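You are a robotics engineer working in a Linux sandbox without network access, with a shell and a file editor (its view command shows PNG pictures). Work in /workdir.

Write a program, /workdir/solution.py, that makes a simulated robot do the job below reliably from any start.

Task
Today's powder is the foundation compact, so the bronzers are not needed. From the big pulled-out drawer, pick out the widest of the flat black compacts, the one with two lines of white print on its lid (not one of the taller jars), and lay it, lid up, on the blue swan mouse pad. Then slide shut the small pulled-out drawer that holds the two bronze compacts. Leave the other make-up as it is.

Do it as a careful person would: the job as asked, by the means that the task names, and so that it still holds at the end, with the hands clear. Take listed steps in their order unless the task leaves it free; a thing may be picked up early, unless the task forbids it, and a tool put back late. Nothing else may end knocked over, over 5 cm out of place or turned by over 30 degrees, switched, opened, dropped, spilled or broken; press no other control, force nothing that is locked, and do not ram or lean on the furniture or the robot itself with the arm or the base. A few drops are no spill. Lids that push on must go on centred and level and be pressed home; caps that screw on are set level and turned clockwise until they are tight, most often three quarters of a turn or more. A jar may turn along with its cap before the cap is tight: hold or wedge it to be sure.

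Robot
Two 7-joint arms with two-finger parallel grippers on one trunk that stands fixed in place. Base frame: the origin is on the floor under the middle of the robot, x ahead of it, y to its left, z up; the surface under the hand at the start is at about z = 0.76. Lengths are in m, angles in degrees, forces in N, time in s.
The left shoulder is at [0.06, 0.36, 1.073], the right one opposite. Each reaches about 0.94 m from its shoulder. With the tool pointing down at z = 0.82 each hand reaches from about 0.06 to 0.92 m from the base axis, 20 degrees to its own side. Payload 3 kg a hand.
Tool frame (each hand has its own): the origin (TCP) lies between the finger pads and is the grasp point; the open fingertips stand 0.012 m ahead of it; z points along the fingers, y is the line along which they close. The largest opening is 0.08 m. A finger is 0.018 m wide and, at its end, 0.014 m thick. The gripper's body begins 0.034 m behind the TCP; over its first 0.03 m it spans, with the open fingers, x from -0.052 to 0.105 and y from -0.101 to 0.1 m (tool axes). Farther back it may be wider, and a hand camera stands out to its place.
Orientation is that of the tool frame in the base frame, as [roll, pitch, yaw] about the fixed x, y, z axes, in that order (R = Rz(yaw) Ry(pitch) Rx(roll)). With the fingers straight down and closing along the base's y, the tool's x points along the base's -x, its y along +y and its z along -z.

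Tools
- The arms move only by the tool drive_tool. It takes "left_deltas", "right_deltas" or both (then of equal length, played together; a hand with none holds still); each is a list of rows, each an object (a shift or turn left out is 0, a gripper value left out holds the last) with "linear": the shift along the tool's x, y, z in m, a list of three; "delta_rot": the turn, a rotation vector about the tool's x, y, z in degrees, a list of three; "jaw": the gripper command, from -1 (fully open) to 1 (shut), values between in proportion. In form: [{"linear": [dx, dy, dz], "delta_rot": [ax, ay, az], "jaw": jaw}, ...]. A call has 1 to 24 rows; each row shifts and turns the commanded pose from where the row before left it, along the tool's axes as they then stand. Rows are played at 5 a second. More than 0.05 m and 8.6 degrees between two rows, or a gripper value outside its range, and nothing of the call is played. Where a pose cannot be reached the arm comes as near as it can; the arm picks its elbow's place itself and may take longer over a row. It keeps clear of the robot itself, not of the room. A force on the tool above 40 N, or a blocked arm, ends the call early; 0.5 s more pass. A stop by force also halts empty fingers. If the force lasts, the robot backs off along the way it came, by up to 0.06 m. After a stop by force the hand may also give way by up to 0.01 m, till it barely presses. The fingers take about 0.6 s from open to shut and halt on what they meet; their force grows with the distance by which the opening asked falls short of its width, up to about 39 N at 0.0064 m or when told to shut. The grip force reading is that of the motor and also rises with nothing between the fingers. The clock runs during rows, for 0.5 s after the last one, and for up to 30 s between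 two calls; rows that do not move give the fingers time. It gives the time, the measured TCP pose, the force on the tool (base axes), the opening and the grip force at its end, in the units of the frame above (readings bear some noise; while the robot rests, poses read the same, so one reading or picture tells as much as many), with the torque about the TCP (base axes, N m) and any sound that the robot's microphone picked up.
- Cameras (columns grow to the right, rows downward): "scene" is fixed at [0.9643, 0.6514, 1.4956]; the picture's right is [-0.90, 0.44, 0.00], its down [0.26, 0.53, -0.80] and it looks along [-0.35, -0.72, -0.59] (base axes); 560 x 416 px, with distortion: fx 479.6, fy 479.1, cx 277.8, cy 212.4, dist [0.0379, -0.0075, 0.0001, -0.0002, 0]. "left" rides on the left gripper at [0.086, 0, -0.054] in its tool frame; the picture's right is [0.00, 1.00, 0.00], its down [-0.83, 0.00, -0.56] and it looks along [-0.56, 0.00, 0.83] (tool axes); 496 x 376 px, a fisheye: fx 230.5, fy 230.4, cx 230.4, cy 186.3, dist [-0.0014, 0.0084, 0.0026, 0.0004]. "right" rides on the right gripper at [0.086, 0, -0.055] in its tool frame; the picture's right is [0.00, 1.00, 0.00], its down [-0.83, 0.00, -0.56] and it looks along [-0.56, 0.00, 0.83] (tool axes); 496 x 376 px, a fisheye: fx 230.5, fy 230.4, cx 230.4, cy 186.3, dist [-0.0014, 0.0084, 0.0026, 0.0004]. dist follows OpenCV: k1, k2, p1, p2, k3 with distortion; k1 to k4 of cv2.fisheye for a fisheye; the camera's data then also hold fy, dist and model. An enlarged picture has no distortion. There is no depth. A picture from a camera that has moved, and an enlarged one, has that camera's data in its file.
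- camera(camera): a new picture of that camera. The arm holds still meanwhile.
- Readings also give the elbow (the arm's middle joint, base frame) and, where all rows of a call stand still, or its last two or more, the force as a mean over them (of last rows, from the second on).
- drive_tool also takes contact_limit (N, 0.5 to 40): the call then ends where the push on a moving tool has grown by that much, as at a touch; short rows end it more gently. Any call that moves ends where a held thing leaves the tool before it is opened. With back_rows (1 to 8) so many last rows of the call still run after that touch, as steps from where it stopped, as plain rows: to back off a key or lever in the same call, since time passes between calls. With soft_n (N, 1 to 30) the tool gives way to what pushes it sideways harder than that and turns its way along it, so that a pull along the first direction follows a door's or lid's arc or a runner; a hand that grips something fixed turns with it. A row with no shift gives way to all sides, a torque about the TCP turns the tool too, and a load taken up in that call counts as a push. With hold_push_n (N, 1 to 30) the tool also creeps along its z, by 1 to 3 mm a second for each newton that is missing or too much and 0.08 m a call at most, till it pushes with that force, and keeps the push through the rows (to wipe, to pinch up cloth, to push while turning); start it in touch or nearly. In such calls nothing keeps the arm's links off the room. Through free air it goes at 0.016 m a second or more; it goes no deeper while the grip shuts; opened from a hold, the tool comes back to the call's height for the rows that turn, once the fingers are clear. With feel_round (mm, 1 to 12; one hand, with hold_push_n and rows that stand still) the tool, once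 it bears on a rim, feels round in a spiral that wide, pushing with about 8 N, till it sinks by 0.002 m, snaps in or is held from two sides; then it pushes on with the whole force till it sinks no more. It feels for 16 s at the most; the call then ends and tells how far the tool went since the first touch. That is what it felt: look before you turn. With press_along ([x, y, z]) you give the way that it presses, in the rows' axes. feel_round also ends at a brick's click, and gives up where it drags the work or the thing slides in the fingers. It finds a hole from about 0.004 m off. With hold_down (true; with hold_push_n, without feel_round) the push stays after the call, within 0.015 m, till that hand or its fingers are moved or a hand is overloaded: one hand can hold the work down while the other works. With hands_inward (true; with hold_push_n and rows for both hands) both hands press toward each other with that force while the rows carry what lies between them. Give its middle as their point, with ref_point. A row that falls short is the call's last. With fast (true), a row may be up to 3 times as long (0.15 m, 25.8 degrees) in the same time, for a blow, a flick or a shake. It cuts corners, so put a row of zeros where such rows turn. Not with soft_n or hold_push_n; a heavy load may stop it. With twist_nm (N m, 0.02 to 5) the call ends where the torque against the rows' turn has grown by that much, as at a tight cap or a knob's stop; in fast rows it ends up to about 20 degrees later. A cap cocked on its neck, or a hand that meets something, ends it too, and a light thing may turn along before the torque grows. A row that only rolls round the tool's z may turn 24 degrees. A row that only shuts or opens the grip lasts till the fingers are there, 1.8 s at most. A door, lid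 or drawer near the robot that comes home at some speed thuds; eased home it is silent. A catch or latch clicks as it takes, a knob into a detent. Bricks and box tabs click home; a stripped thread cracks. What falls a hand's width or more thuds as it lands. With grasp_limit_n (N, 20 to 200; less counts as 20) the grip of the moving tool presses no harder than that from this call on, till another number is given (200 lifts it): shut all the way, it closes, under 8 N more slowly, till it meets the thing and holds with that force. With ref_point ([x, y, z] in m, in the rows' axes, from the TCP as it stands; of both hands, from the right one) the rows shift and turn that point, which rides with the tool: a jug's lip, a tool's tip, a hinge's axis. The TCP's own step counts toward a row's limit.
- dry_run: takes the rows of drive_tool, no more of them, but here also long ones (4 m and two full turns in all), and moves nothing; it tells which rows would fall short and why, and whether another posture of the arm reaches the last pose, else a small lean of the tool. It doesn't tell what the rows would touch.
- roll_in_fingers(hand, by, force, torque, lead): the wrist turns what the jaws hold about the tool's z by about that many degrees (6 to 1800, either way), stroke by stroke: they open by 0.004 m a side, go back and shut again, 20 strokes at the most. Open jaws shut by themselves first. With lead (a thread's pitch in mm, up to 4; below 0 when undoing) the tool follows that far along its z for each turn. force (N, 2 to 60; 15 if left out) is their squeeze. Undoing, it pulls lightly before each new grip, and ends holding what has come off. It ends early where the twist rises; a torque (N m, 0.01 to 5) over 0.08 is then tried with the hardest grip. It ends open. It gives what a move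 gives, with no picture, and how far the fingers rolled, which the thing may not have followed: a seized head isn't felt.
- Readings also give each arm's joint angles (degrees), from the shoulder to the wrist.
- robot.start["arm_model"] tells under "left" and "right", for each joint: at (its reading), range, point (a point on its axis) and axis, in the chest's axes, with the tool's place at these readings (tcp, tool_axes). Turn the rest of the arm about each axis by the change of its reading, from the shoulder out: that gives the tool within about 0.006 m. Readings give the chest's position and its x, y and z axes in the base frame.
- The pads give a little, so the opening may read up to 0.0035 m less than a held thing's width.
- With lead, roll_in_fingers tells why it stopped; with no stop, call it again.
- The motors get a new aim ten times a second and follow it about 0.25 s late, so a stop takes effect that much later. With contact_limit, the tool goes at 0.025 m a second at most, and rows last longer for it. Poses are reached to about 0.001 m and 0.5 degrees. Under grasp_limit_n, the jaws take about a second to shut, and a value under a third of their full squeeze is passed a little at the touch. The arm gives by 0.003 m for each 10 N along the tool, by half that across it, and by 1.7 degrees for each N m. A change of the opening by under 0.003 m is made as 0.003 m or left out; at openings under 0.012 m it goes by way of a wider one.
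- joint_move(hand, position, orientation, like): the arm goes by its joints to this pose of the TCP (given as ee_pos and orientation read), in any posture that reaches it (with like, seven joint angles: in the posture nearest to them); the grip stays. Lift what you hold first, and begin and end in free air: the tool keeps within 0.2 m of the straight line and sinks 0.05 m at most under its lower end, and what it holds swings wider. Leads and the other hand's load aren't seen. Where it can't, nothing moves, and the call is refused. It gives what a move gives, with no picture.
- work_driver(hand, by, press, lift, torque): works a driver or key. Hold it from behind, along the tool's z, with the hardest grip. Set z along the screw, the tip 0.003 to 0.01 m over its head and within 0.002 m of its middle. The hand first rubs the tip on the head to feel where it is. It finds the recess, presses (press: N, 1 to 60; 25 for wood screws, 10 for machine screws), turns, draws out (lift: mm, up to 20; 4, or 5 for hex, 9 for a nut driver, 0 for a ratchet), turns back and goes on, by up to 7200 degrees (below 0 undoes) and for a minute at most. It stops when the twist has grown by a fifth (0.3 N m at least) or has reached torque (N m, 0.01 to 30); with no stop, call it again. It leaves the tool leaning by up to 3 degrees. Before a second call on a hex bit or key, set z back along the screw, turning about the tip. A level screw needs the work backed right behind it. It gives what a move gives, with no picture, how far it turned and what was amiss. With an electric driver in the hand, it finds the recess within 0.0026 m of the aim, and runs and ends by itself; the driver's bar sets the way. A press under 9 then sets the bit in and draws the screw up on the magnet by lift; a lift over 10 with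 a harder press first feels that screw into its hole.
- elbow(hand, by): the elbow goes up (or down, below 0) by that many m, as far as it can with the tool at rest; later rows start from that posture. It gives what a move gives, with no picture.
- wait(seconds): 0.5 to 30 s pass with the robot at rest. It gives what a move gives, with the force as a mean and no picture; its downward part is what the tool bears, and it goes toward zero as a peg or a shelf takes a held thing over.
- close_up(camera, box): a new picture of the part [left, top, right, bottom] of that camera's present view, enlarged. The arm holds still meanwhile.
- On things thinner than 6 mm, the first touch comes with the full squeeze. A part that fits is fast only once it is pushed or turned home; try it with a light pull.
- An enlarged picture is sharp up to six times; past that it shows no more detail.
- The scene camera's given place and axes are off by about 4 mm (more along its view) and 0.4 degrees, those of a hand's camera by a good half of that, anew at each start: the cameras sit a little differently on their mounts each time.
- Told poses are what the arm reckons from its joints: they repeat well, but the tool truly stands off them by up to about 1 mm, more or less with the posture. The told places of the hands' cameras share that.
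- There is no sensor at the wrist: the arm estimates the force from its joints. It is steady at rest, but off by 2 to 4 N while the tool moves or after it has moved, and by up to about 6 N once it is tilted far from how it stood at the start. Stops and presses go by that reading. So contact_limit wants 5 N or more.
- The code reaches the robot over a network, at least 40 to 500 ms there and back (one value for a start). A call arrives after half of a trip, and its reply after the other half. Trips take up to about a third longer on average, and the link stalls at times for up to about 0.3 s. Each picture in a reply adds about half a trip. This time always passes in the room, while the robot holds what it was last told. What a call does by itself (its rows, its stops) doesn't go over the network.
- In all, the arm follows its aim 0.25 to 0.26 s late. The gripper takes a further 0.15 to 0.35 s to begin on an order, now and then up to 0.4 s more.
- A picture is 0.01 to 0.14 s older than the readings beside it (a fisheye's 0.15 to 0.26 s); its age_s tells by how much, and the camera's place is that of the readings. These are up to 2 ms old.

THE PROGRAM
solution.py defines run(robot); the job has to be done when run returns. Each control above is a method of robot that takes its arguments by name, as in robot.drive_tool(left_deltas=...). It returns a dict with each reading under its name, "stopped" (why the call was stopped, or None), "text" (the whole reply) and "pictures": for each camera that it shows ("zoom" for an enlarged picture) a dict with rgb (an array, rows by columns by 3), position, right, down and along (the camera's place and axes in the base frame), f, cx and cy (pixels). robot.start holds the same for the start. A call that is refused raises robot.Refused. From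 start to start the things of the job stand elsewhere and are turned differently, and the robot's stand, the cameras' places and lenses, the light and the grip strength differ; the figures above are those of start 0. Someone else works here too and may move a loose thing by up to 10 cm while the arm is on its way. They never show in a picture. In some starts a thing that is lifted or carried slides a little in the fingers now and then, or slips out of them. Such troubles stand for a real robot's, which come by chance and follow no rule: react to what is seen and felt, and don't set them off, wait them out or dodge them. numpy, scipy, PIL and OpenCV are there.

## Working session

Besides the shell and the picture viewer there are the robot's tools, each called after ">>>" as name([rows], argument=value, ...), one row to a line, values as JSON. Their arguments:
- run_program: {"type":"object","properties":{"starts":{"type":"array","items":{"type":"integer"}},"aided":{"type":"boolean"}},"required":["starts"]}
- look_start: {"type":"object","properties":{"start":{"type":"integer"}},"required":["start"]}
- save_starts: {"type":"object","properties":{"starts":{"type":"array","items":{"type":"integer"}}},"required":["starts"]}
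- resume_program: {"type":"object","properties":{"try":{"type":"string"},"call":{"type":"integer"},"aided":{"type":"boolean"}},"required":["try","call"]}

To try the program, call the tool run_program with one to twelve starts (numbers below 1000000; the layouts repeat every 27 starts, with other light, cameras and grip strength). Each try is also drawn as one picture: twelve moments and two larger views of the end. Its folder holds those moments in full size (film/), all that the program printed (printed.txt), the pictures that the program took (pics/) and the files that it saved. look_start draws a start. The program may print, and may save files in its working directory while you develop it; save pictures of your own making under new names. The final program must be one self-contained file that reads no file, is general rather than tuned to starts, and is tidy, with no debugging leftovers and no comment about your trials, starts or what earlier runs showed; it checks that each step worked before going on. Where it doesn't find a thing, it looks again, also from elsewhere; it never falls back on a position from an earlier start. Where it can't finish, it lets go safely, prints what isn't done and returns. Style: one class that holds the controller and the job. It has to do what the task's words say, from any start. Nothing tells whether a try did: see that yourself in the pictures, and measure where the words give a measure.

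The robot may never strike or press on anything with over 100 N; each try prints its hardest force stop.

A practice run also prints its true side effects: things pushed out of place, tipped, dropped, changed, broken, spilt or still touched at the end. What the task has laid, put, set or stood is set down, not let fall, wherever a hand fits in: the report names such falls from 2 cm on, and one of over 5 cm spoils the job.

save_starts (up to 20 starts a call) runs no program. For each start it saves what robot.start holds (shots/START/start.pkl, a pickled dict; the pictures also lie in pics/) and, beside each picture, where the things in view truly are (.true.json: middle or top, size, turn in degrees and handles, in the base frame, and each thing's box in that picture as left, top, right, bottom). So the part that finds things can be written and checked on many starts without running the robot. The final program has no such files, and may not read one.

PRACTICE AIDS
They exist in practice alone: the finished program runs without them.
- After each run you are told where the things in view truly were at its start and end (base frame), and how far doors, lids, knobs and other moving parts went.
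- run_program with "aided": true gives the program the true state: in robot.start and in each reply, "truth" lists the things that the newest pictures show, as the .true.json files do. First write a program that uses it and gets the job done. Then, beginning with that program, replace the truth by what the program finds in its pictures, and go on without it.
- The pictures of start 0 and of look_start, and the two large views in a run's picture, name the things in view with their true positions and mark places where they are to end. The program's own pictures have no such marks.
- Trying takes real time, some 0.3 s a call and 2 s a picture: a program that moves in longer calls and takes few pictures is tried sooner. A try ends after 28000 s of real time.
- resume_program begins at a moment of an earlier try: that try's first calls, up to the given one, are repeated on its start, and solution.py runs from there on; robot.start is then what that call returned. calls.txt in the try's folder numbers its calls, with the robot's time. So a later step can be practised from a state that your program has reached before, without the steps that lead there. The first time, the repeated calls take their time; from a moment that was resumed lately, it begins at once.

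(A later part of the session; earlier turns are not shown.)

```bash
cd /workdir && sed -n 1,420p solution.py
```

```text
"""Lay the widest flat black compact on the blue mouse pad, then shut the bronzers' drawer.

A pose is [x, y, z, yaw, lean]: the TCP in the base frame, the heading of the hand, and how far
the fingers lean from straight down toward that heading (metres and degrees).
"""
import itertools

import cv2
import numpy as np
from scipy import ndimage
from scipy.optimize import least_squares, minimize_scalar
from scipy.sparse.csgraph import connected_components
from scipy.spatial import cKDTree
from scipy.spatial.transform import Rotation


class MakeUpJob:
    TABLE = 0.76
    PAD_TOP = TABLE + 0.004
    TABLE_MIDDLE = np.array([0.55, 0.0])
    SHOULDER = {"left": np.array([0.06, 0.36, 1.073]), "right": np.array([0.06, -0.36, 1.073])}
    PARK = {"left": [0.35, 0.70, 1.25, -40, 0], "right": [0.35, -0.70, 1.25, 40, 0]}
    SURVEY_STANDS = [(0.40, 0.2), (0.5, 0.3), (0.34, 0.1)]
    TRAVEL_HEIGHT = 1.08
    AXES = ("right", "down", "along")
    MAX_STRETCH = 0.712
    # The two notches between the shut finger pads, in the tool frame.
    NOTCHES = np.array([[0.009, 0.0, 0.003], [0.0, 0.0, -0.006]])
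    # The hand as boxes in the tool frame: x from, x to, |y| from, |y| to, z of the leading face.
    BODY = [(-0.021, 0.021, -1, 0.102, -0.034), (-0.053, 0, -1, 0.017, -0.045), (0, 0.111, -1, 0.016, -0.048)]
    OPEN_HAND = BODY + [(-0.009, 0.009, 0.036, 0.055, 0.012), (-0.01, 0.01, 0.036, 0.06, -0.01),
                        (-0.011, 0.011, 0.036, 0.067, -0.017)]
    SHUT_HAND = BODY + [(-0.009, 0.009, -1, 0.015, 0.012), (-0.011, 0.011, -1, 0.027, -0.017)]
    THICKNESS = 0.02
    LEAST_RADIUS = 0.035

    def __init__(self, robot):
        self.robot = robot
        self.state = robot.start
        self.aim = {hand: self.measured(hand) for hand in self.SHOULDER}
        self.mount = {hand: self.mounted(hand) for hand in self.SHOULDER}
        self.lens_shift = {hand: np.zeros(3) for hand in self.SHOULDER}
        self.pad = None

    # ------------------------------------------------------------------ arms

    @staticmethod
    def rotation(yaw, lean):
        turn = Rotation.from_euler("ZY", [yaw, -lean], degrees=True).as_matrix()
        return turn @ np.diag([-1.0, 1.0, -1.0])

    def measured(self, hand):
        angles = self.state[hand + "_orientation"]
        return (np.array(self.state[hand + "_ee_pos"]),
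                Rotation.from_euler("xyz", angles, degrees=True).as_matrix())

    def bearing(self, hand, point):
        away = np.asarray(point[:2]) - self.SHOULDER[hand][:2]
        return np.degrees(np.arctan2(away[1], away[0]))

    def pose(self, hand):
        """The commanded pose, its yaw counted the way that the wrist is wound."""
        position, axes = self.aim[hand]
        yaw = np.arctan2(-axes[0, 1], axes[1, 1])
        lean = np.arctan2(axes[:2, 2] @ [np.cos(yaw), np.sin(yaw)], -axes[2, 2])
        wound = self.bearing(hand, position) + self.state[hand + "_joint angles"][6]
        yaw = wound + (np.degrees(yaw) - wound + 180) % 360 - 180
        return np.array([*position, yaw, np.degrees(lean)])

    def spare_reach(self, hand, pose):
        """How much farther the arm could stretch at this pose."""
        along = self.rotation(*pose[3:])[:, 2]
        wrist = np.asarray(pose[:3]) - 0.207 * along - self.SHOULDER[hand]
        return self.MAX_STRETCH - np.hypot(np.linalg.norm(np.cross(wrist, along)) - 0.088, wrist @ along)

    def within_reach(self, hand, pose):
        """The pose, drawn level toward the shoulder as far as the arm's length demands."""
        pose = np.array(pose, float)
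        for _ in range(20):
            short = -self.spare_reach(hand, pose)
            if short < 1e-4:
                break
            back = self.SHOULDER[hand][:2] - pose[:2]
            pose[:2] += short * back / np.linalg.norm(back)
        return pose

    def move(self, hand, *poses, step=0.04, jaw=None, **options):
        """Drive in straight lines through the poses. Returns why it stopped early, or None."""
        start, path = self.pose(hand), []
        for end in np.array(poses, float):
            count = max(np.linalg.norm(end[:3] - start[:3]) / step,
                        np.linalg.norm(end[3:] - start[3:]) / 7.5, 1)
            line = np.linspace(start, end, int(np.ceil(count)) + 1)[1:]
            path += [self.within_reach(hand, pose) for pose in line]
            start = end
        for first in range(0, len(path), 24):
            rows = []
            for pose in path[first:first + 24]:
                position, axes = self.aim[hand]
                self.aim[hand] = pose[:3], self.rotation(*pose[3:])
                turn = Rotation.from_matrix(axes.T @ self.aim[hand][1]).as_rotvec(degrees=True)
                rows.append({"linear": (axes.T @ (pose[:3] - position)).tolist(),
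                             "delta_rot": turn.tolist()})
            if jaw is not None:
                rows[0]["jaw"] = jaw
            self.state = self.robot.drive_tool(**{hand + "_deltas": rows}, **options)
            if self.state["stopped"] or "out of reach" in self.state["text"]:
                self.aim[hand] = self.measured(hand)
                return self.state["stopped"] or "out of reach"
        return None

    def set_jaw(self, hand, jaw):
        self.state = self.robot.drive_tool(**{hand + "_deltas": [{"jaw": jaw}]})

    def rest(self, seconds=1.0):
        self.state = self.robot.wait(seconds=seconds)

    # --------------------------------------------------------------- cameras

    def camera_axes(self, view):
        return np.array([view[key] for key in self.AXES])

    def project(self, view, points):
        """Pixels of base-frame points."""
        local = (np.asarray(points) - view["position"]) @ self.camera_axes(view).T
        off_axis = np.hypot(local[..., 0], local[..., 1]) + 1e-12
        k = view.get("dist")
        if view.get("model") == "fisheye":
            angle = np.arctan2(off_axis, local[..., 2])
            radius = angle * np.polyval([k[3], k[2], k[1], k[0], 1], angle ** 2)
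        else:
            radius = off_axis / np.maximum(local[..., 2], 1e-6)
            if k is not None:
                radius = radius * np.polyval([k[4], k[1], k[0], 1], np.minimum(radius ** 2, 1))
        focal = [view["f"], view.get("fy", view["f"])]
        return local[..., :2] * (radius / off_axis)[..., None] * focal + [view["cx"], view["cy"]]

    def rays(self, view, pixels):
        """Unit directions through pixels of a close-up, which has no distortion."""
        flat = (np.asarray(pixels, float) - [view["cx"], view["cy"]]) / view["f"]
        rays = np.concatenate([flat, np.ones_like(flat[..., :1])], -1) @ self.camera_axes(view)
        return rays / np.linalg.norm(rays, axis=-1, keepdims=True)

    @staticmethod
    def meet(origins, rays):
        """The point nearest to all the lines, and its largest distance from one of them."""
        across = [np.eye(3) - np.outer(ray, ray) for ray in rays]
        point = np.linalg.solve(sum(across), sum(a @ o for a, o in zip(across, origins)))
        return point, max(np.linalg.norm(a @ (point - o)) for a, o in zip(across, origins))

    def corrected(self, camera, view):
        shift = self.aim[camera][1] @ self.lens_shift[camera] if camera in self.aim else 0.0
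        return dict(view, position=np.array(view["position"]) + shift)

    def picture(self, camera):
        return self.corrected(camera, self.robot.camera(camera=camera)["pictures"][camera])

    def close_up(self, hand, point, half):
        """An enlarged picture of what lies within half metres of the point."""
        self.rest()
        mount, axes = self.mount[hand], self.aim[hand][1]
        ray = axes.T @ (point - self.aim[hand][0]) - mount["position"]
        size = np.array(mount["rgb"].shape[1::-1])
        middle = np.clip(self.project(mount, mount["position"] + ray), 0, size)
        reach = max(mount["f"] * np.arctan(half / np.linalg.norm(ray)), 30)
        box = np.clip([middle - reach, middle + reach], 0, size).round().astype(int)
        reply = self.robot.close_up(camera=hand, box=box.ravel().tolist())
        return self.corrected(hand, reply["pictures"]["zoom"])

    def mounted(self, hand):
        """The hand's camera as it sits in the tool frame."""
        view, (position, axes) = self.state["pictures"][hand], self.measured(hand)
        turned = {key: axes.T @ view[key] for key in self.AXES}
        return dict(view, position=axes.T @ (view["position"] - position), **turned)

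    def calibrate(self, hand):
        """Find where the camera truly sits from the notches between the shut finger pads."""
        view = self.close_up(hand, self.aim[hand][0], 0.019)
        view = dict(view, **{key: self.mount[hand][key] for key in ("position", *self.AXES)})
        grey = cv2.GaussianBlur(view["rgb"].mean(2).astype(np.float32), (0, 0), 1.5)
        around = cv2.medianBlur(grey.astype(np.uint8), 31).astype(np.float32)
        plain = cv2.blur(np.maximum(grey - around, 0), (41, 41)) < 2
        dips = np.maximum(around - grey, 0) * plain
        expected = self.project(view, self.NOTCHES)
        gap = int(expected[1, 1] - expected[0, 1])
        paired = np.minimum(dips[:-gap], ndimage.maximum_filter(dips, (25, 7))[gap:])
        rows, columns = np.indices(paired.shape)
        paired *= np.hypot(columns - expected[0, 0], rows - expected[0, 1]) < 100
        row, column = np.unravel_index(paired.argmax(), paired.shape)
        if paired[row, column] < 6:
            return
        pixels = []
        for top in (row - 18, row + gap - 18):
            patch = dips[top:top + 37, column - 18:column + 19]
            weights = np.maximum(patch - 0.4 * patch.max(), 0)
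            pixels.append(np.add(ndimage.center_of_mass(weights)[::-1], [column - 18, top]))
        place, _ = self.meet(self.NOTCHES, self.rays(view, pixels))
        if np.linalg.norm(place - view["position"]) < 0.012:
            self.lens_shift[hand] = place - view["position"]

    def plan_view(self, view, middle, height, half, cell):
        """The picture as a map of the level plane at that height: rows along x, columns along y."""
        steps = np.arange(-round(half / cell), round(half / cell) + 1) * cell
        x, y = np.meshgrid(middle[0] + steps, middle[1] + steps, indexing="ij")
        pixels = self.project(view, np.dstack([x, y, np.full_like(x, height)])).astype(np.float32)
        return cv2.remap(view["rgb"].astype(np.float32), pixels, None, cv2.INTER_LINEAR,
                         borderValue=(np.nan,) * 3)

    # ------------------------------------------------------ heights and lids

    @staticmethod
    def blur(image, sigma):
        return cv2.GaussianBlur(image, (0, 0), sigma)

    def shade(self, view, middle, height, half, cell):
        """A plan view in log brightness, so that an edge counts the same in light and shadow."""
        return np.log(self.plan_view(view, middle, height, half, cell).max(2) + 25)

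    def sweep(self, views, heights, half):
        """For each level plane: how well the views agree on it, what they show there, and its cell size."""
        eye = np.mean([view["position"] for view in views], 0)
        cells = 0.001 * (eye[2] - heights) / (eye[2] - self.TABLE - 0.04)
        scores, pictures = [], []
        for height, cell in zip(heights, cells):
            shades = np.array([self.shade(view, eye, height, half * cell, cell) for view in views])
            fine = np.array([self.blur(shade, 0.7) - self.blur(shade, 1.8) for shade in shades])
            shared = self.blur(fine.mean(0) ** 2, 2.2)
            scores.append(np.nan_to_num(shared / (shared + self.blur(fine.var(0), 2.2) + 1e-5)))
            pictures.append(shades.mean(0))
        return np.array(scores), np.array(pictures), cells

    def aligned(self, views):
        """The views with the camera's slight twist on its mount taken out."""
        def twisted(angle):
            turn = Rotation.from_euler("z", angle, degrees=True).as_matrix()
            return [dict(view, **{key: turn @ view[key] for key in self.AXES}) for view in views]

        def discord(angle):
            scores = self.sweep(twisted(angle), self.TABLE + np.arange(0, 0.06, 0.002), 90)[0]
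            return -np.percentile(scores.max(0), 80)

        return twisted(minimize_scalar(discord, bounds=(-1.1, 1.1), method="bounded", options={"xatol": 0.08}).x)

    def point_clouds(self, views):
        """Exact points on edges and print, and rougher ones all over the dark things."""
        eye = np.mean([view["position"] for view in views], 0)
        heights = self.TABLE + np.arange(-0.008, 0.125, 0.002)
        scores, shades, cells = self.sweep(views, heights, 190)

        def points(scores, least, wanted):
            best = scores.argmax(0)
            rows, columns = np.indices(best.shape)
            good = (scores.max(0) > least) & wanted[best, rows, columns] & (best > 0) & (best < len(heights) - 1)
            best, rows, columns = best[good], rows[good], columns[good]
            below, at, above = (scores[best + k, rows, columns] for k in (-1, 0, 1))
            between = 0.5 * (below - above) / np.minimum(below - 2 * at + above, -1e-6)
            cloud = np.column_stack([eye[0] + (rows - 190) * cells[best], eye[1] + (columns - 190) * cells[best],
                                     heights[best] + 0.002 * between])
            tree = cKDTree(cloud)
            _, groups = connected_components(tree.sparse_distance_matrix(tree, 0.004))
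            return cloud[np.bincount(groups)[groups] >= 30]

        slope = np.nan_to_num(np.hypot(*np.gradient(ndimage.gaussian_filter(shades, (0, 0.7, 0.7)), axis=(1, 2))))
        edges = points(scores, 0.7, (slope > 0.6 * ndimage.maximum_filter(slope, (1, 9, 9)))
                       & (slope > 0.15 * ndimage.maximum_filter(slope, (1, 21, 21))))
        dark = shades < np.nanpercentile(shades[0], 70) - 0.7
        dark[:, ::2] = dark[:, :, ::2] = False
        solids = points(ndimage.gaussian_filter(scores, (0, 3, 3)), 0.5, dark)
        cloth = edges[edges[:, 2] < self.TABLE + 0.008, 2]
        error = np.clip(np.percentile(cloth, 35) - self.TABLE, -0.004, 0.004) if len(cloth) > 300 else 0.0
        return edges - [0, 0, error], solids - [0, 0, error]

    def dark_discs(self, views, middle, height):
        """Rough middles and radii of the round dark things that lie at about that height."""
        shades = np.array([self.shade(view, middle, height, 0.17, 0.001) for view in views])
        ground = np.nanpercentile(shades, 70)
        shade = self.blur(np.median(np.nan_to_num(shades, nan=ground), 0), 1.2)
        dark = (shade < ground - 0.4).astype(np.float32)
        slope = np.array(np.gradient(shade))
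        slope /= np.maximum(np.hypot(*slope), 0.08)
        offsets = np.mgrid[-50:51, -50:51].astype(np.float32)
        distance = np.hypot(*offsets) + 1e-6
        radii, votes = np.arange(24, 47), []
        for radius in radii:
            ring, disc = np.exp(-(distance - radius) ** 2), 1.0 * (distance < radius - 2)
            outward = sum(cv2.filter2D(s, -1, ring * o / distance / ring.sum()) for s, o in zip(slope, offsets))
            votes.append(outward * (cv2.filter2D(dark, -1, disc / disc.sum()) > 0.6))
        votes, discs = np.array(votes), []
        while votes.max() > 0.4:
            size, row, column = np.unravel_index(votes.argmax(), votes.shape)
            discs.append((middle[:2] + 0.001 * (np.array([row, column]) - 170), 0.001 * radii[size]))
            votes[:, max(row - 25, 0):row + 26, max(column - 25, 0):column + 26] = 0
        return discs

    def fit_rim(self, views, middle, radius, height):
        """The circle through a dark disc's outline in all the views, or None."""
        angles = np.radians(np.arange(0, 360, 2))
        spokes = np.column_stack([np.cos(angles), np.sin(angles)])
        samples = middle + spokes[:, None] * (radius + np.arange(-0.006, 0.006, 0.0002))[:, None]
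        samples = np.dstack([samples, np.full(samples.shape[:2], height)])
        edges, sharp = [], []
        for view in views:
            pixels = self.project(view, samples).astype(np.float32)
            profile = cv2.remap(view["rgb"].max(2).astype(np.float32), pixels, None, cv2.INTER_LINEAR)
            rise = ndimage.gaussian_filter1d(profile, 3, axis=1, order=1)
            sharp.append(rise.max(1) > 0.4 * np.percentile(rise.max(1), 75))
            edges.append(samples[np.arange(len(angles)), rise.argmax(1)])
        edges = np.array(edges)[np.array(sharp)]

        def beyond(circle):
            return np.linalg.norm(edges[:, :2] - circle[:2], axis=1) - circle[2]

        circle = least_squares(beyond, [*middle, radius], loss="cauchy", f_scale=0.0004).x
        return circle if np.sum(np.abs(beyond(circle)) < 0.0012) > 0.35 * len(angles) * len(views) else None

    def read_face(self, views, top):
        """Whether the lid is up (the underside has a broad white label), and the heading across the lines
        of print, along which the hinge and the latch stand out."""
        greys = np.nan_to_num([self.plan_view(view, top, top[2], 0.025, 0.0005).mean(2) for view in views])
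        least = greys.min(0)
        lid_up = np.mean(least > 2 * np.percentile(least, 30) + 40) < 0.25
        ink = np.abs(self.blur(greys.mean(0), 0.7) - self.blur(greys.mean(0), 2))
        printed = np.hypot(*np.mgrid[-50:51, -50:51]) < (48 if lid_up else 29)
        along_x, along_y = np.gradient(self.blur((ink - ink[printed].mean()) * printed, 3.5))
        return lid_up, np.degrees(np.angle(np.sum((along_x + 1j * along_y) ** 2)) / 2)

    def black_lids(self, views):
        """Each round black thing under the views: the middle of its top, its radius and how it lies."""
        lids, eye = [], np.mean([view["position"] for view in views], 0)
        cloud, solids = self.point_clouds(views)
        for middle, radius in self.dark_discs(views, eye, self.TABLE + 0.02):
            distance = np.linalg.norm(cloud[:, :2] - middle, axis=1)
            rim, face = cloud[np.abs(distance - radius) < 0.004, 2], cloud[distance < 0.65 * radius, 2]
            circle = self.fit_rim(views, middle, radius, np.median(rim)) if len(rim) > 40 else None
            if circle is None:
                continue
            top = np.array([*circle[:2], np.median(face) if len(face) > 30 else np.median(rim) + 0.007])
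            colours = np.array([self.plan_view(view, top, top[2], 0.65 * circle[2], 0.001) for view in views])
            red, green, blue = np.nanmedian(colours, (0, 1, 2)) + 10
            if red < 1.35 * min(green, blue):
                lid_up, hinge = self.read_face(views, top)
                lids.append({"top": top, "radius": circle[2], "lid up": lid_up, "hinge": hinge,
                             "views": views, "cloud": cloud, "solids": solids})
        return lids

    def lid_shift(self, lid, view):
        """How far the lid's print lies in a new picture from where it was measured, or None."""
        def lettering(views, half):
            plans = [self.plan_view(v, lid["top"], lid["top"][2], half, 0.00025).mean(2) for v in views]
            grey = np.nan_to_num(np.mean(plans, 0))
            return self.blur(grey, 2) - self.blur(grey, 7)
        match = cv2.matchTemplate(lettering([view], 0.034), lettering(lid["views"], 0.024), cv2.TM_CCOEFF_NORMED)
        if match.max() < 0.45:
            return None
        return 0.00025 * (np.array(np.unravel_index(match.argmax(), match.shape)) - 40)

    # ------------------------------------------------------ the table's top

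    def table_map(self, view, height):
        """The whole table in plan, its colours divided by those of the cloth."""
        colours = self.plan_view(view, self.TABLE_MIDDLE, height, 0.72, 0.004) + 4
        return colours / np.nanmedian(colours[125:205, 80:280], (0, 1))

    def table_point(self, cells):
        return self.TABLE_MIDDLE + 0.004 * (np.asarray(cells) - 180)

    def pad_outline(self, views):
        """The corners of the blue pad from what the views together show of it, or None."""
        blue = np.zeros((361, 361), bool)
        for view in views:
            colours = self.table_map(view, self.PAD_TOP)
            red, green, cold = np.moveaxis(colours, -1, 0)
            blue |= (cold > 1.7 * red) & (cold > 1.25 * green) & (cold > 0.2)
        blue = ndimage.binary_opening(blue, np.ones((2, 2)))
        patches, count = ndimage.label(ndimage.binary_dilation(blue, iterations=5))
        sizes = ndimage.sum(blue, patches, np.arange(count + 1))
        if sizes.max() < 250:
            return None
        cells = np.argwhere(blue & (patches == sizes.argmax())).astype(np.float32)
        return self.table_point(cv2.boxPoints(cv2.minAreaRect(cells)))

    @staticmethod
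    def depth_inside(outline, point):
        return cv2.pointPolygonTest(np.float32(outline), (float(point[0]), float(point[1])), True)

    def dark_places(self, views):
        """Where the views agree that something black lies on the table, the biggest heap first."""
        votes, seen = 0, 0
        for view in views:
            brightness = self.table_map(view, self.TABLE + 0.03).max(2)
            patches, _ = ndimage.label(brightness < 0.4)
            votes += (patches > 0) & ~np.isin(patches, patches[:90])
            seen += np.isfinite(brightness)
        darkness, places = self.blur((votes / np.maximum(seen, 2)) ** 2, 8), []
        while len(places) < 4 and darkness.max() > 0.04:
            row, column = np.unravel_index(darkness.argmax(), darkness.shape)
            places.append(self.table_point([row, column]))
            darkness[max(row - 35, 0):row + 36, max(column - 35, 0):column + 36] = 0
        return places

    # -------------------------------------------------------- grasp planning

    def obstacles(self, lid):
        """The tops of whatever stands round the compact."""
        cloud, solids, top = lid["cloud"], lid["solids"], lid["top"]

        def over_lid(points, margin):
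            return np.linalg.norm(points[:, :2] - top[:2], axis=1) < lid["radius"] + margin

        tops = np.concatenate([cloud[~over_lid(cloud, 0.0035) | (cloud[:, 2] > top[2] + 0.01)],
                               solids[~over_lid(solids, 0.0045)]])
        tops = tops[tops[:, 2] > top[2] - self.THICKNESS + 0.005]
        return tops[np.unique(np.round(tops / 0.002), axis=0, return_index=True)[1]]

    def hand_gaps(self, pose, tops, boxes):
        """How far each obstacle stands from the room that the hand sweeps on its way in; below 0 inside."""
        columns = np.array([tops] * 3)
        columns[..., 2] -= [[0], [0.5], [1]] * np.maximum(tops[:, 2] - pose[2] + 0.012, 0)
        x, y, z = np.moveaxis((columns - pose[:3]) @ self.rotation(*pose[3:]), -1, 0)
        gaps = []
```

```bash
cd /workdir && sed -n 420,887p solution.py
```

```text
        gaps = []
        for x_low, x_high, y_low, y_high, z_tip in boxes:
            out = np.array([np.maximum(x_low - x, x - x_high),
                            np.maximum(y_low - np.abs(y), np.abs(y) - y_high), z - z_tip])
            gaps.append(np.linalg.norm(np.maximum(out, 0), axis=0) + np.minimum(out.max(0), 0))
        return np.min(gaps, (0, 1))

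    @staticmethod
    def clearance(gaps):
        """The least of the gaps but one, which may be a stray point."""
        return np.partition(np.append(gaps, [1.0, 1.0]), 1)[1]

    def grasp_yaws(self, hand, lid, turning):
        """Headings at which the fingers miss the hinge and the latch. To turn the compact over, these must
        also lie clear of the edge that it will stand on, and the wrist needs room to swing."""
        yaws = self.bearing(hand, lid["top"]) + (np.arange(-135, -44, 3) if turning else np.arange(-180, 91, 3))
        off_hinge = np.abs((yaws - lid["hinge"]) % 180 - 90)
        return yaws[(off_hinge > 37) & (off_hinge < 62) if turning else off_hinge > 34]

    def plan_grasp(self, hand, top, tops, yaws, failed=()):
        """The reachable grasp across the compact that leaves the hand the most room, and that room."""
        tops, options = tops[np.linalg.norm(tops[:, :2] - top[:2], axis=1) < 0.14], []
        for yaw, lean, depth in itertools.product(yaws, np.arange(-24, 25, 4), (0.0065, 0.004)):
            pose = np.array([*top[:2], top[2] - depth, yaw, lean])
            tries = sum(np.linalg.norm(other[:2] - top[:2]) < 0.01 and abs(other[3] - yaw) < 10 for other in failed)
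            if tries > 1 or self.spare_reach(hand, pose) < 0:
                continue
            gaps = self.hand_gaps(pose, tops, self.OPEN_HAND)
            room = self.clearance(gaps)
            crowding = np.log1p(np.exp(-np.maximum(gaps, 0) / 0.003).sum())
            strain = 0.1 * abs(lean) + 0.005 * abs(yaw - self.bearing(hand, top))
            options.append((1000 * min(room, 0.004 + 0.1 * room) + 600 * depth - crowding - strain, room, pose))
        _, room, pose = max(options, key=lambda option: option[0], default=(0, -1.0, None))
        return pose, room

    def free_shifts(self, hand, start, radius, tops, boxes, spacing):
        """Short level shifts that brush nothing, each with the room round the compact at its end."""
        tops = tops[np.linalg.norm(tops[:, :2] - start[:2], axis=1) < 0.18]

        def room(pose):
            beside = np.linalg.norm(tops[:, :2] - pose[:2], axis=1) - radius
            return np.array([self.clearance(beside), self.clearance(self.hand_gaps(pose, tops, boxes))])

        least = np.minimum(room(start) - 0.0007, [0.002, 0.004])
        yield np.zeros(5), room(start)[0]
        for heading in np.radians(np.arange(0, 360, 10)):
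            for length in np.arange(spacing, 0.061, spacing):
                shift = length * np.array([np.cos(heading), np.sin(heading), 0, 0, 0])
                free = room(start + shift)
                if (free < least).any() or self.spare_reach(hand, start + shift) < 0:
                    break
                yield shift, free[0]

    def way_clear(self, hand, held, radius, tops):
        """The pose, a short level shift away, from which the compact rises free of its neighbours."""
        shifts = self.free_shifts(hand, held, radius, tops, self.OPEN_HAND, 0.004)
        return held + max(shifts, key=lambda s: min(s[1], 0.02) - 0.1 * np.linalg.norm(s[0]))[0]

    def way_out(self, hand, start, lid, tops):
        """The level shift after which the hand has the most room to grasp the compact."""
        def merit(shift):
            room = self.plan_grasp(hand, lid["top"] + shift[:3], tops, self.grasp_yaws(hand, lid, False)[::3])[1]
            return min(room, 0.008) - 0.02 * np.linalg.norm(shift)

        shifts = sorted(self.free_shifts(hand, start, lid["radius"], tops, self.SHUT_HAND, 0.012),
                        key=lambda s: -s[1])
        return max((shift for shift, _ in shifts[:16]), key=merit)

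    @staticmethod
    def off_line(points, start, end):
        """Level distances of points from a stretch of straight line."""
        line, away = end[:2] - start[:2], points[:, :2] - start[:2]
        share = np.clip(away @ line / (line @ line + 1e-12), 0, 1)
        return np.linalg.norm(away - share[:, None] * line, axis=1)

    def route(self, start, goal, radius, tops):
        """Poses from start to goal that clear the obstacles and otherwise keep the compact low."""
        corners, tall = [start, goal], tops[:, 2] > self.TABLE + 0.06
        if np.sum(self.off_line(tops[tall], start, goal) < radius) > 15:
            lanes = [[start, start + [-0.04, side, 0, 0, 0], start + [-0.19, side, 0, 0, 0]]
                     for side in np.arange(-0.06, 0.061, 0.002)]
            corners[:1] = min(lanes, key=lambda lane: sum(
                np.maximum(radius + 0.008 - self.off_line(tops[~tall], a, b), 0).sum()
                for a, b in zip(lane, lane[1:])))
        path = [start]
        for a, b in zip(corners, corners[1:]):
            count = max(np.linalg.norm(b[:2] - a[:2]) / 0.012, abs(b[3] - a[3]) / 4, 1)
            path += list(np.linspace(a, b, int(np.ceil(count)) + 1)[1:])
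        path, height = np.array(path), goal[2]
        for pose in path[::-1]:
            distance = np.linalg.norm(tops[:, :2] - pose[:2], axis=1)
            needed = np.where(distance < radius + 0.035, tops[:, 2] + 0.032, tops[:, 2] - 0.012)
            pose[2] = height = max(height, -self.clearance(-needed[distance < 0.135]))
        for before, pose in zip(path, path[1:]):
            pose[2] = max(pose[2], before[2] - 0.012)
        return path

    # --------------------------------------------------- bronzers and knobs

    def bronzers(self, views):
        """The middle of the biggest bronze mass that the views agree on, or None."""
        grid = np.moveaxis(np.mgrid[0.5:1.15:0.01, -0.6:0.6:0.01, 0.8:1.15:0.01], 0, -1)
        votes = []
        for view in views:
            colours = view["rgb"] + 5.0
            lit = colours[colours.max(2) > np.percentile(colours.max(2), 50)]
            red, green, blue = np.moveaxis(colours / np.median(lit, 0), -1, 0)
            bronze = (red > 1.25 * green) & (green > 1.1 * blue) & (red > 1.55 * blue) & (red > 0.3)
            pixels = self.project(view, grid)
            votes.append(ndimage.map_coordinates(1.0 * bronze, [pixels[..., 1], pixels[..., 0]], order=1))
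        mass = ndimage.gaussian_filter(np.prod(votes, 0), (3, 3, 1))
        return grid[np.unravel_index(mass.argmax(), mass.shape)] if mass.max() > 0.1 else None

    def ovals(self, view):
        """Ray and apparent width of each dark grey oval in a close-up."""
        colours = self.blur(view["rgb"].astype(np.float32), 1.0)
        colours /= np.percentile(colours, 70, axis=(0, 1))
        found = []
        for level in np.arange(0.85, 0.25, -0.04):
            dark = cv2.morphologyEx(np.uint8(colours.max(2) < level), cv2.MORPH_OPEN, np.ones((5, 5)))
            for outline in cv2.findContours(dark, cv2.RETR_LIST, cv2.CHAIN_APPROX_NONE)[0]:
                if not 50 < len(outline) < 400:
                    continue
                inside = cv2.fillConvexPoly(np.zeros_like(dark), cv2.convexHull(outline), 1)
                if cv2.contourArea(outline) < 0.78 * inside.sum():
                    continue
                outline = cv2.findContours(inside, cv2.RETR_EXTERNAL, cv2.CHAIN_APPROX_NONE)[0][0]
                middle, (short, long), angle = cv2.fitEllipse(outline)
                spin = Rotation.from_euler("z", angle, degrees=True).as_matrix()[:2, :2]
                off = np.linalg.norm((outline[:, 0] - middle) @ spin / [short / 2, long / 2], axis=1).std()
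                tint = np.median(colours[inside > 0], 0)
                if off < 0.06 and 1.2 < long / short < 4 and abs(angle - 90) < 35 and tint.max() < 1.3 * tint.min():
                    ends = self.rays(view, middle + np.outer([-0.5, 0.5], long * spin[:, 1]))
                    found.append((self.rays(view, middle), np.linalg.norm(ends[1] - ends[0]), off))
        ovals = []
        for ray, width, _ in sorted(found, key=lambda oval: oval[2]):
            if all(np.linalg.norm(ray - other) > 0.4 * width for other, _ in ovals):
                ovals.append((ray, width))
        return ovals

    def knobs(self, views):
        """The places of the drawer knobs that two close-ups both show."""
        origins, knobs = [view["position"] for view in views], []
        for pair in itertools.product(*(self.ovals(view) for view in views)):
            point, miss = self.meet(origins, [ray for ray, _ in pair])
            widths = [width * (point - origin) @ ray for origin, (ray, width) in zip(origins, pair)]
            if miss < 0.0025 and 0.022 < min(widths) and max(widths) < min(0.055, 1.25 * min(widths)):
                knobs.append(point)
        return np.reshape(knobs, (-1, 3))

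    # -------------------------------------------------------------- looking

    def rise(self, hand):
        """Draw the hand back along its fingers, then up to where it can travel freely."""
        pose = self.pose(hand)
        if pose[2] < self.TRAVEL_HEIGHT - 0.02:
            back = self.backed(pose, 0.04)
            self.move(hand, back, step=0.01)
            self.move(hand, [*back[:2], self.TRAVEL_HEIGHT, back[3], 0])

    def backed(self, pose, distance):
        return pose - distance * np.array([*self.rotation(*pose[3:])[:, 2], 0, 0])

    def park(self, hand):
        if np.linalg.norm(self.pose(hand)[:3] - self.PARK[hand][:3]) > 0.02:
            self.rise(hand)
            self.move(hand, self.PARK[hand])

    def take_turn(self, hand):
        """Get the other hand out of the way and this one up in free air."""
        self.park("right" if hand == "left" else "left")
        self.rise(hand)

    def nearer_hand(self, point):
        return "left" if point[1] > -0.06 else "right"

    def place_camera(self, hand, eye, yaw, lean):
        self.move(hand, [*(eye - self.rotation(yaw, lean) @ self.mount[hand]["position"]), yaw, lean], jaw=-1)

    def look_down(self, hand, place, offset, height):
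        """A close-up of the table round the place from nearly straight above it."""
        far = np.linalg.norm(place[:2] - self.SHOULDER[hand][:2]) > 0.52
        eye = np.array([*(place[:2] + offset), height])
        self.place_camera(hand, eye, self.bearing(hand, place) - 160 * far, -17)
        return self.close_up(hand, np.array([*place[:2], self.TABLE + 0.02]), 0.19)

    def all_cameras(self):
        self.rest(0.5)
        return [self.picture(camera) for camera in ("left", "right", "scene")]

    def survey(self, ahead, aside):
        """Pictures of the whole table with both hands high above it."""
        for hand, side in (("left", aside), ("right", aside - 0.6)):
            self.rise(hand)
            self.move(hand, [ahead, side, 1.22, 0, 0], jaw=-1)
        return self.all_cameras()

    def find_pad(self, views):
        """Update the pad's outline, looking from other places if these views show too little of it."""
        for stand in (None, *self.SURVEY_STANDS):
            outline = self.pad_outline(self.survey(*stand) if stand else views)
            if outline is not None and np.linalg.norm(outline[1:3] - outline[:2], axis=1).min() > 0.14:
                self.pad = outline
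                return
        raise RuntimeError("the blue mouse pad is nowhere to be seen")

    def measure_compact(self, place):
        """The widest flat black compact round the place, measured from three sides, or None."""
        for _ in range(3):
            hand = self.nearer_hand(place)
            self.take_turn(hand)
            views = [self.look_down(hand, place, 0.05 * np.array([np.cos(a), np.sin(a)]), 1.15)
                     for a in np.radians([75, -45, 195])]
            lids = [lid for lid in self.black_lids(self.aligned(views))
                    if lid["radius"] > self.LEAST_RADIUS and lid["top"][2] < self.TABLE + 0.043]
            if not lids:
                return None
            lid = dict(max(lids, key=lambda lid: lid["radius"]), hand=hand)
            if np.linalg.norm(lid["top"][:2] - place[:2]) < 0.045:
                break
            place = lid["top"]
        return lid

    def find_compact(self, place, views):
        """Look where the compact should be, then at every black thing on the table."""
        lid = None if place is None else self.measure_compact(place)
        for stand in self.SURVEY_STANDS:
            if lid:
                break
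            for heap in self.dark_places(views or self.survey(*stand)):
                hand = self.nearer_hand(heap)
                self.take_turn(hand)
                discs = self.dark_discs([self.look_down(hand, heap, [-0.05, 0], 1.27)], heap, self.TABLE + 0.025)
                for middle, radius in sorted(discs, key=lambda disc: -disc[1])[:2]:
                    if not lid and radius > self.LEAST_RADIUS:
                        lid = self.measure_compact(middle)
                if lid:
                    break
            views = None
        if not lid:
            raise RuntimeError("the wide black compact is nowhere to be seen")
        return lid

    # ---------------------------------------------------------- the compact

    def holds(self, hand):
        return self.state[hand + "_opening"] > 0.06 and self.state[hand + "_grip_force"] > 8

    def pick(self, hand, lid, grasp):
        """Straddle the compact and grip it. False if it has moved or the hand is in the way."""
        hover = self.backed(grasp, 0.075)
        self.move(hand, [*hover[:2], self.TRAVEL_HEIGHT, *hover[3:]], hover, jaw=-1)
        shift = self.lid_shift(lid, self.close_up(hand, lid["top"], 0.055))
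        if shift is None:
            return False
        grasp = grasp + [*shift, 0, 0, 0]
        if self.move(hand, self.backed(grasp, 0.022), step=0.005, contact_limit=7):
            return False
        self.rest()
        grasp[:2] += (self.aim[hand][0] - self.measured(hand)[0])[:2]
        self.move(hand, self.backed(grasp, 0.022))
        if self.move(hand, grasp, step=0.003, contact_limit=7):
            if self.measured(hand)[0][2] > grasp[2] + 0.005:
                return False
            self.move(hand, self.backed(self.pose(hand), 0.002))
        self.set_jaw(hand, 1)
        if self.holds(hand) and abs(self.state[hand + "_opening"] - 2 * lid["radius"]) < 0.006:
            return True
        self.set_jaw(hand, -1)
        return False

    def landing(self, hand, held, radius, tops):
        """Where to set the compact down: on the pad's middle, or short of it for the other hand to go on."""
        middle, options = self.pad.mean(0), []
        for turn in np.arange(-90, 91, 10):
            pose = np.array([*middle, self.TABLE + 0.019, held[3] + turn, held[4]])
            pose = self.within_reach(hand, pose)
            if -190 < pose[3] - self.bearing(hand, pose) < 100:
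                room = min(self.clearance(self.hand_gaps(pose, tops, self.OPEN_HAND)), 0.015)
                options.append((np.linalg.norm(pose[:2] - middle) - 5 * room + 0.0001 * abs(turn), pose))
        pose = min(options, key=lambda option: option[0])[1]
        on_pad = self.depth_inside(self.pad, pose) > radius + 0.015
        while not on_pad and self.depth_inside(self.pad, pose) > -radius - 0.01:
            pose[:2] += 0.01 * (held[:2] - middle) / np.linalg.norm(held[:2] - middle)
        return pose, on_pad

    def carry(self, hand, lid, tops):
        """Bring the gripped compact over its landing place, checking on arrival that the pad is still there."""
        radius, held = lid["radius"], self.pose(hand) + [0, 0, 0.003, 0, 0]
        self.move(hand, held, self.way_clear(hand, held, radius, tops), step=0.006)
        for _ in range(5):
            if not self.holds(hand):
                return
            goal, on_pad = self.landing(hand, self.pose(hand), radius, tops)
            if self.move(hand, *self.route(self.pose(hand), goal + [0, 0, 0.028, 0, 0], radius, tops), step=0.018):
                continue
            outline = self.pad_outline(self.all_cameras())
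            if not on_pad or outline is None or self.depth_inside(outline, goal) > radius + 0.015:
                return
            self.pad = outline

    def set_down(self, hand):
        """Lower the hand until what it holds rests on something, and let go."""
        touched = None
        while self.holds(hand):
            pose = self.pose(hand)
            stopped = self.move(hand, [*pose[:2], self.TABLE + 0.008, *pose[3:]], step=0.003, contact_limit=5)
            height = self.measured(hand)[0][2]
            if not stopped or height < self.TABLE + 0.024 or (touched and touched - height < 0.002):
                break
            touched = height
            self.move(hand, self.pose(hand) + [0, 0, 0.003, 0, 0])
        self.set_jaw(hand, -1)

    def drag(self, hand, lid, tops, press):
        """Draw the compact out to where there is more room, with the shut fingertips pressed on it by press
        metres: lightly, or the drawer would slide along."""
        def room(pose):
            return min(self.clearance(self.hand_gaps(pose, tops, self.SHUT_HAND)), self.spare_reach(hand, pose), 0.01)

        poses = [self.backed(np.array([*lid["top"], self.bearing(hand, lid["top"]) + wind, lean]), 0.012)
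                 for lean in (0, 10, -10, 20, -20) for wind in np.arange(-180, 91, 10)]
        start = max(poses, key=room)
        if room(start) < 0:
            raise RuntimeError("there is no room for the hand at the compact")
        shift = self.way_out(hand, start, lid, tops)
        self.move(hand, [*start[:2], self.TRAVEL_HEIGHT, *start[3:]], start + [0, 0, 0.06, 0, 0], jaw=1)
        if self.move(hand, start + [0, 0, 0.008, 0, 0], step=0.005, contact_limit=7):
            return
        self.move(hand, start - [0, 0, 0.006, 0, 0], step=0.002, contact_limit=6)
        if abs(self.measured(hand)[0][2] - start[2]) < 0.004:
            pressed = self.pose(hand) - [0, 0, press, 0, 0]
            self.move(hand, pressed, pressed + shift, step=0.004, contact_limit=8)

    def turn_over(self, hand, radius):
        """Turn the gripped compact over on the pad in two quarter turns, standing it on its edge between."""
        x, y, _, yaw, _ = self.pose(hand)
        self.set_jaw(hand, -1)
        self.move(hand, [x, y, self.PAD_TOP + 0.0175, yaw, -48])
        self.set_jaw(hand, 1)
        self.move(hand, *([x, y, self.PAD_TOP + radius + 0.015, yaw, lean] for lean in (-48, 40)), step=0.01)
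        if not self.holds(hand):
            return
        self.set_down(hand)
        x, y = np.array([x, y]) + 0.0075 * self.rotation(yaw, 90)[:2, 2]
        middles = [np.array([x, y, self.PAD_TOP + radius, yaw, lean]) for lean in np.linspace(40, -48, 20)]
        self.move(hand, *(self.backed(middle, 0.012) for middle in middles))
        self.move(hand, self.backed(middles[-1], 0.005), step=0.003, contact_limit=5)
        self.set_jaw(hand, 1)
        if self.holds(hand):
            self.move(hand, *([x, y, self.PAD_TOP + radius + 0.015, yaw, lean] for lean in (-48, 34)), step=0.01)

    def lay_compact(self):
        views = self.survey(*self.SURVEY_STANDS[0])
        self.find_pad(views)
        place, failed, press = None, [], 0.0006
        for _ in range(12):
            lid = self.find_compact(place, views)
            hand, place, views = lid["hand"], lid["top"], None
            if self.depth_inside(self.pad, place) > -0.15:
                self.find_pad(self.all_cameras())
            on_pad = self.depth_inside(self.pad, place) > lid["radius"] + 0.008
            if on_pad and lid["lid up"]:
                return
            tops = self.obstacles(lid)
            grasp, room = self.plan_grasp(hand, place, tops, self.grasp_yaws(hand, lid, on_pad), failed)
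            if room < 0.002:
                self.drag(hand, lid, tops, press)
                press += 0.0004
            elif self.pick(hand, lid, grasp):
                if on_pad:
                    self.turn_over(hand, lid["radius"])
                else:
                    self.carry(hand, lid, tops)
                self.set_down(hand)
                place = self.pose(hand)[:3]
            else:
                failed.append(grasp)
        raise RuntimeError("the compact did not stay on the pad")

    # ----------------------------------------------------------- the drawer

    def find_bronzers(self, hand):
        for ahead, sides in ((0.52, (-0.3, 0.0)), (0.58, (-0.15, 0.12)), (0.58, (-0.5, -0.25))):
            views = []
            for side in sides:
                self.move(hand, [ahead, side, 1.33, 0, 20], jaw=-1)
                self.rest(0.5)
                views.append(self.picture(hand))
            bronze = self.bronzers(views)
            if bronze is not None:
                return bronze
        raise RuntimeError("the bronze compacts are nowhere to be seen")

    def find_knob(self, hand, guess):
        """The foremost knob near the guess, and where it would stand in line with the shut drawers' knobs."""
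        for back, up, spread in ((0.24, 0.18, 0.05), (0.27, 0.14, 0.07), (0.22, 0.22, 0.04), (0.3, 0.2, 0.09)):
            views = []
            for side in (-spread, spread):
                self.place_camera(hand, guess + [-back, side, up], 0, 20)
                views.append(self.close_up(hand, guess + [0.05, 0, 0], 0.13))
            knobs = self.knobs(views)
            near = knobs[(np.abs(knobs - guess) < [0.1, 0.06, 0.035]).all(1)]
            if len(near):
                knob = near[np.linalg.norm((near - guess) * [0.3, 1, 2], axis=1).argmin()]
                away = knobs - knob
                others = knobs[(np.abs(away[:, 1]) < 0.012 + 0.2 * np.abs(away[:, 0])) & (away[:, 0] > -0.02)
                               & (np.abs(away[:, 2]) > 0.03) & (np.abs(away[:, 2]) < 0.08)]
                if len(others):
                    return knob, np.array([*np.median(others[:, :2], 0), knob[2]])
        raise RuntimeError("the knob of the bronzers' drawer is not to be made out")

    def push_knob(self, hand, knob, home, extra):
        """Push the knob gently home with the shut fingertips; the unit is light, so go no farther."""
        line = home - knob if home[0] - knob[0] > 0.05 else np.array([1.0, 0, 0])
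        line = line / np.linalg.norm(line)
        heading = np.degrees(np.arctan2(line[1], line[0]))
        tip = 0.015 * line + [0, 0, 0.002]
        stances = [[*(home - tip + extra * line), heading + turn, lean]
                   for turn in np.arange(-14, 15, 2) for lean in np.arange(54, 80, 3)]
        end = np.array(max(stances, key=lambda pose: 1000 * min(self.spare_reach(hand, pose), 0)
                           - 0.1 * abs(pose[3] - heading) - 0.02 * pose[4]))
        before = np.array([*(knob - tip - 0.03 * line), *end[3:]])
        self.move(hand, before - [*(0.05 * line), 0, 0], jaw=1)
        self.move(hand, before, step=0.015)
        if not self.move(hand, end - [*(0.012 * line), 0, 0], step=0.005, contact_limit=8):
            self.move(hand, end, step=0.002, contact_limit=8)
        self.move(hand, self.pose(hand) - [*(0.08 * line), 0, 0], step=0.02)

    def shut_drawer(self):
        hand, extra = "right", 0.002
        self.take_turn(hand)
        knob, home = self.find_knob(hand, self.find_bronzers(hand) - [0.12, 0, -0.005])
        for _ in range(4):
            self.push_knob(hand, knob, home, extra)
            knob, home = self.find_knob(hand, home - [0.03, 0, 0])
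            if home[0] - knob[0] < 0.002:
                return
            extra += min(home[0] - knob[0], 0.004)
        if home[0] - knob[0] > 0.004:
            raise RuntimeError("the drawer does not go all the way in")

    # -------------------------------------------------------------- the job

    def clear_hands(self):
        for hand in self.SHOULDER:
            if self.holds(hand):
                self.set_down(hand)
            self.park(hand)

    def run(self):
        steps = {"lay the compact on the mouse pad": self.lay_compact,
                 "shut the bronzers' drawer": self.shut_drawer}
        try:
            for hand in self.SHOULDER:
                self.set_jaw(hand, 1)
                self.calibrate(hand)
            for name in list(steps):
                steps[name]()
                del steps[name]
        except (RuntimeError, ValueError, cv2.error, self.robot.Refused) as trouble:
            print(f"Not done: {'; '.join(steps)} ({trouble}).")
            self.aim = {hand: self.measured(hand) for hand in self.SHOULDER}
        self.clear_hands()


def run(robot):
    MakeUpJob(robot).run()
```

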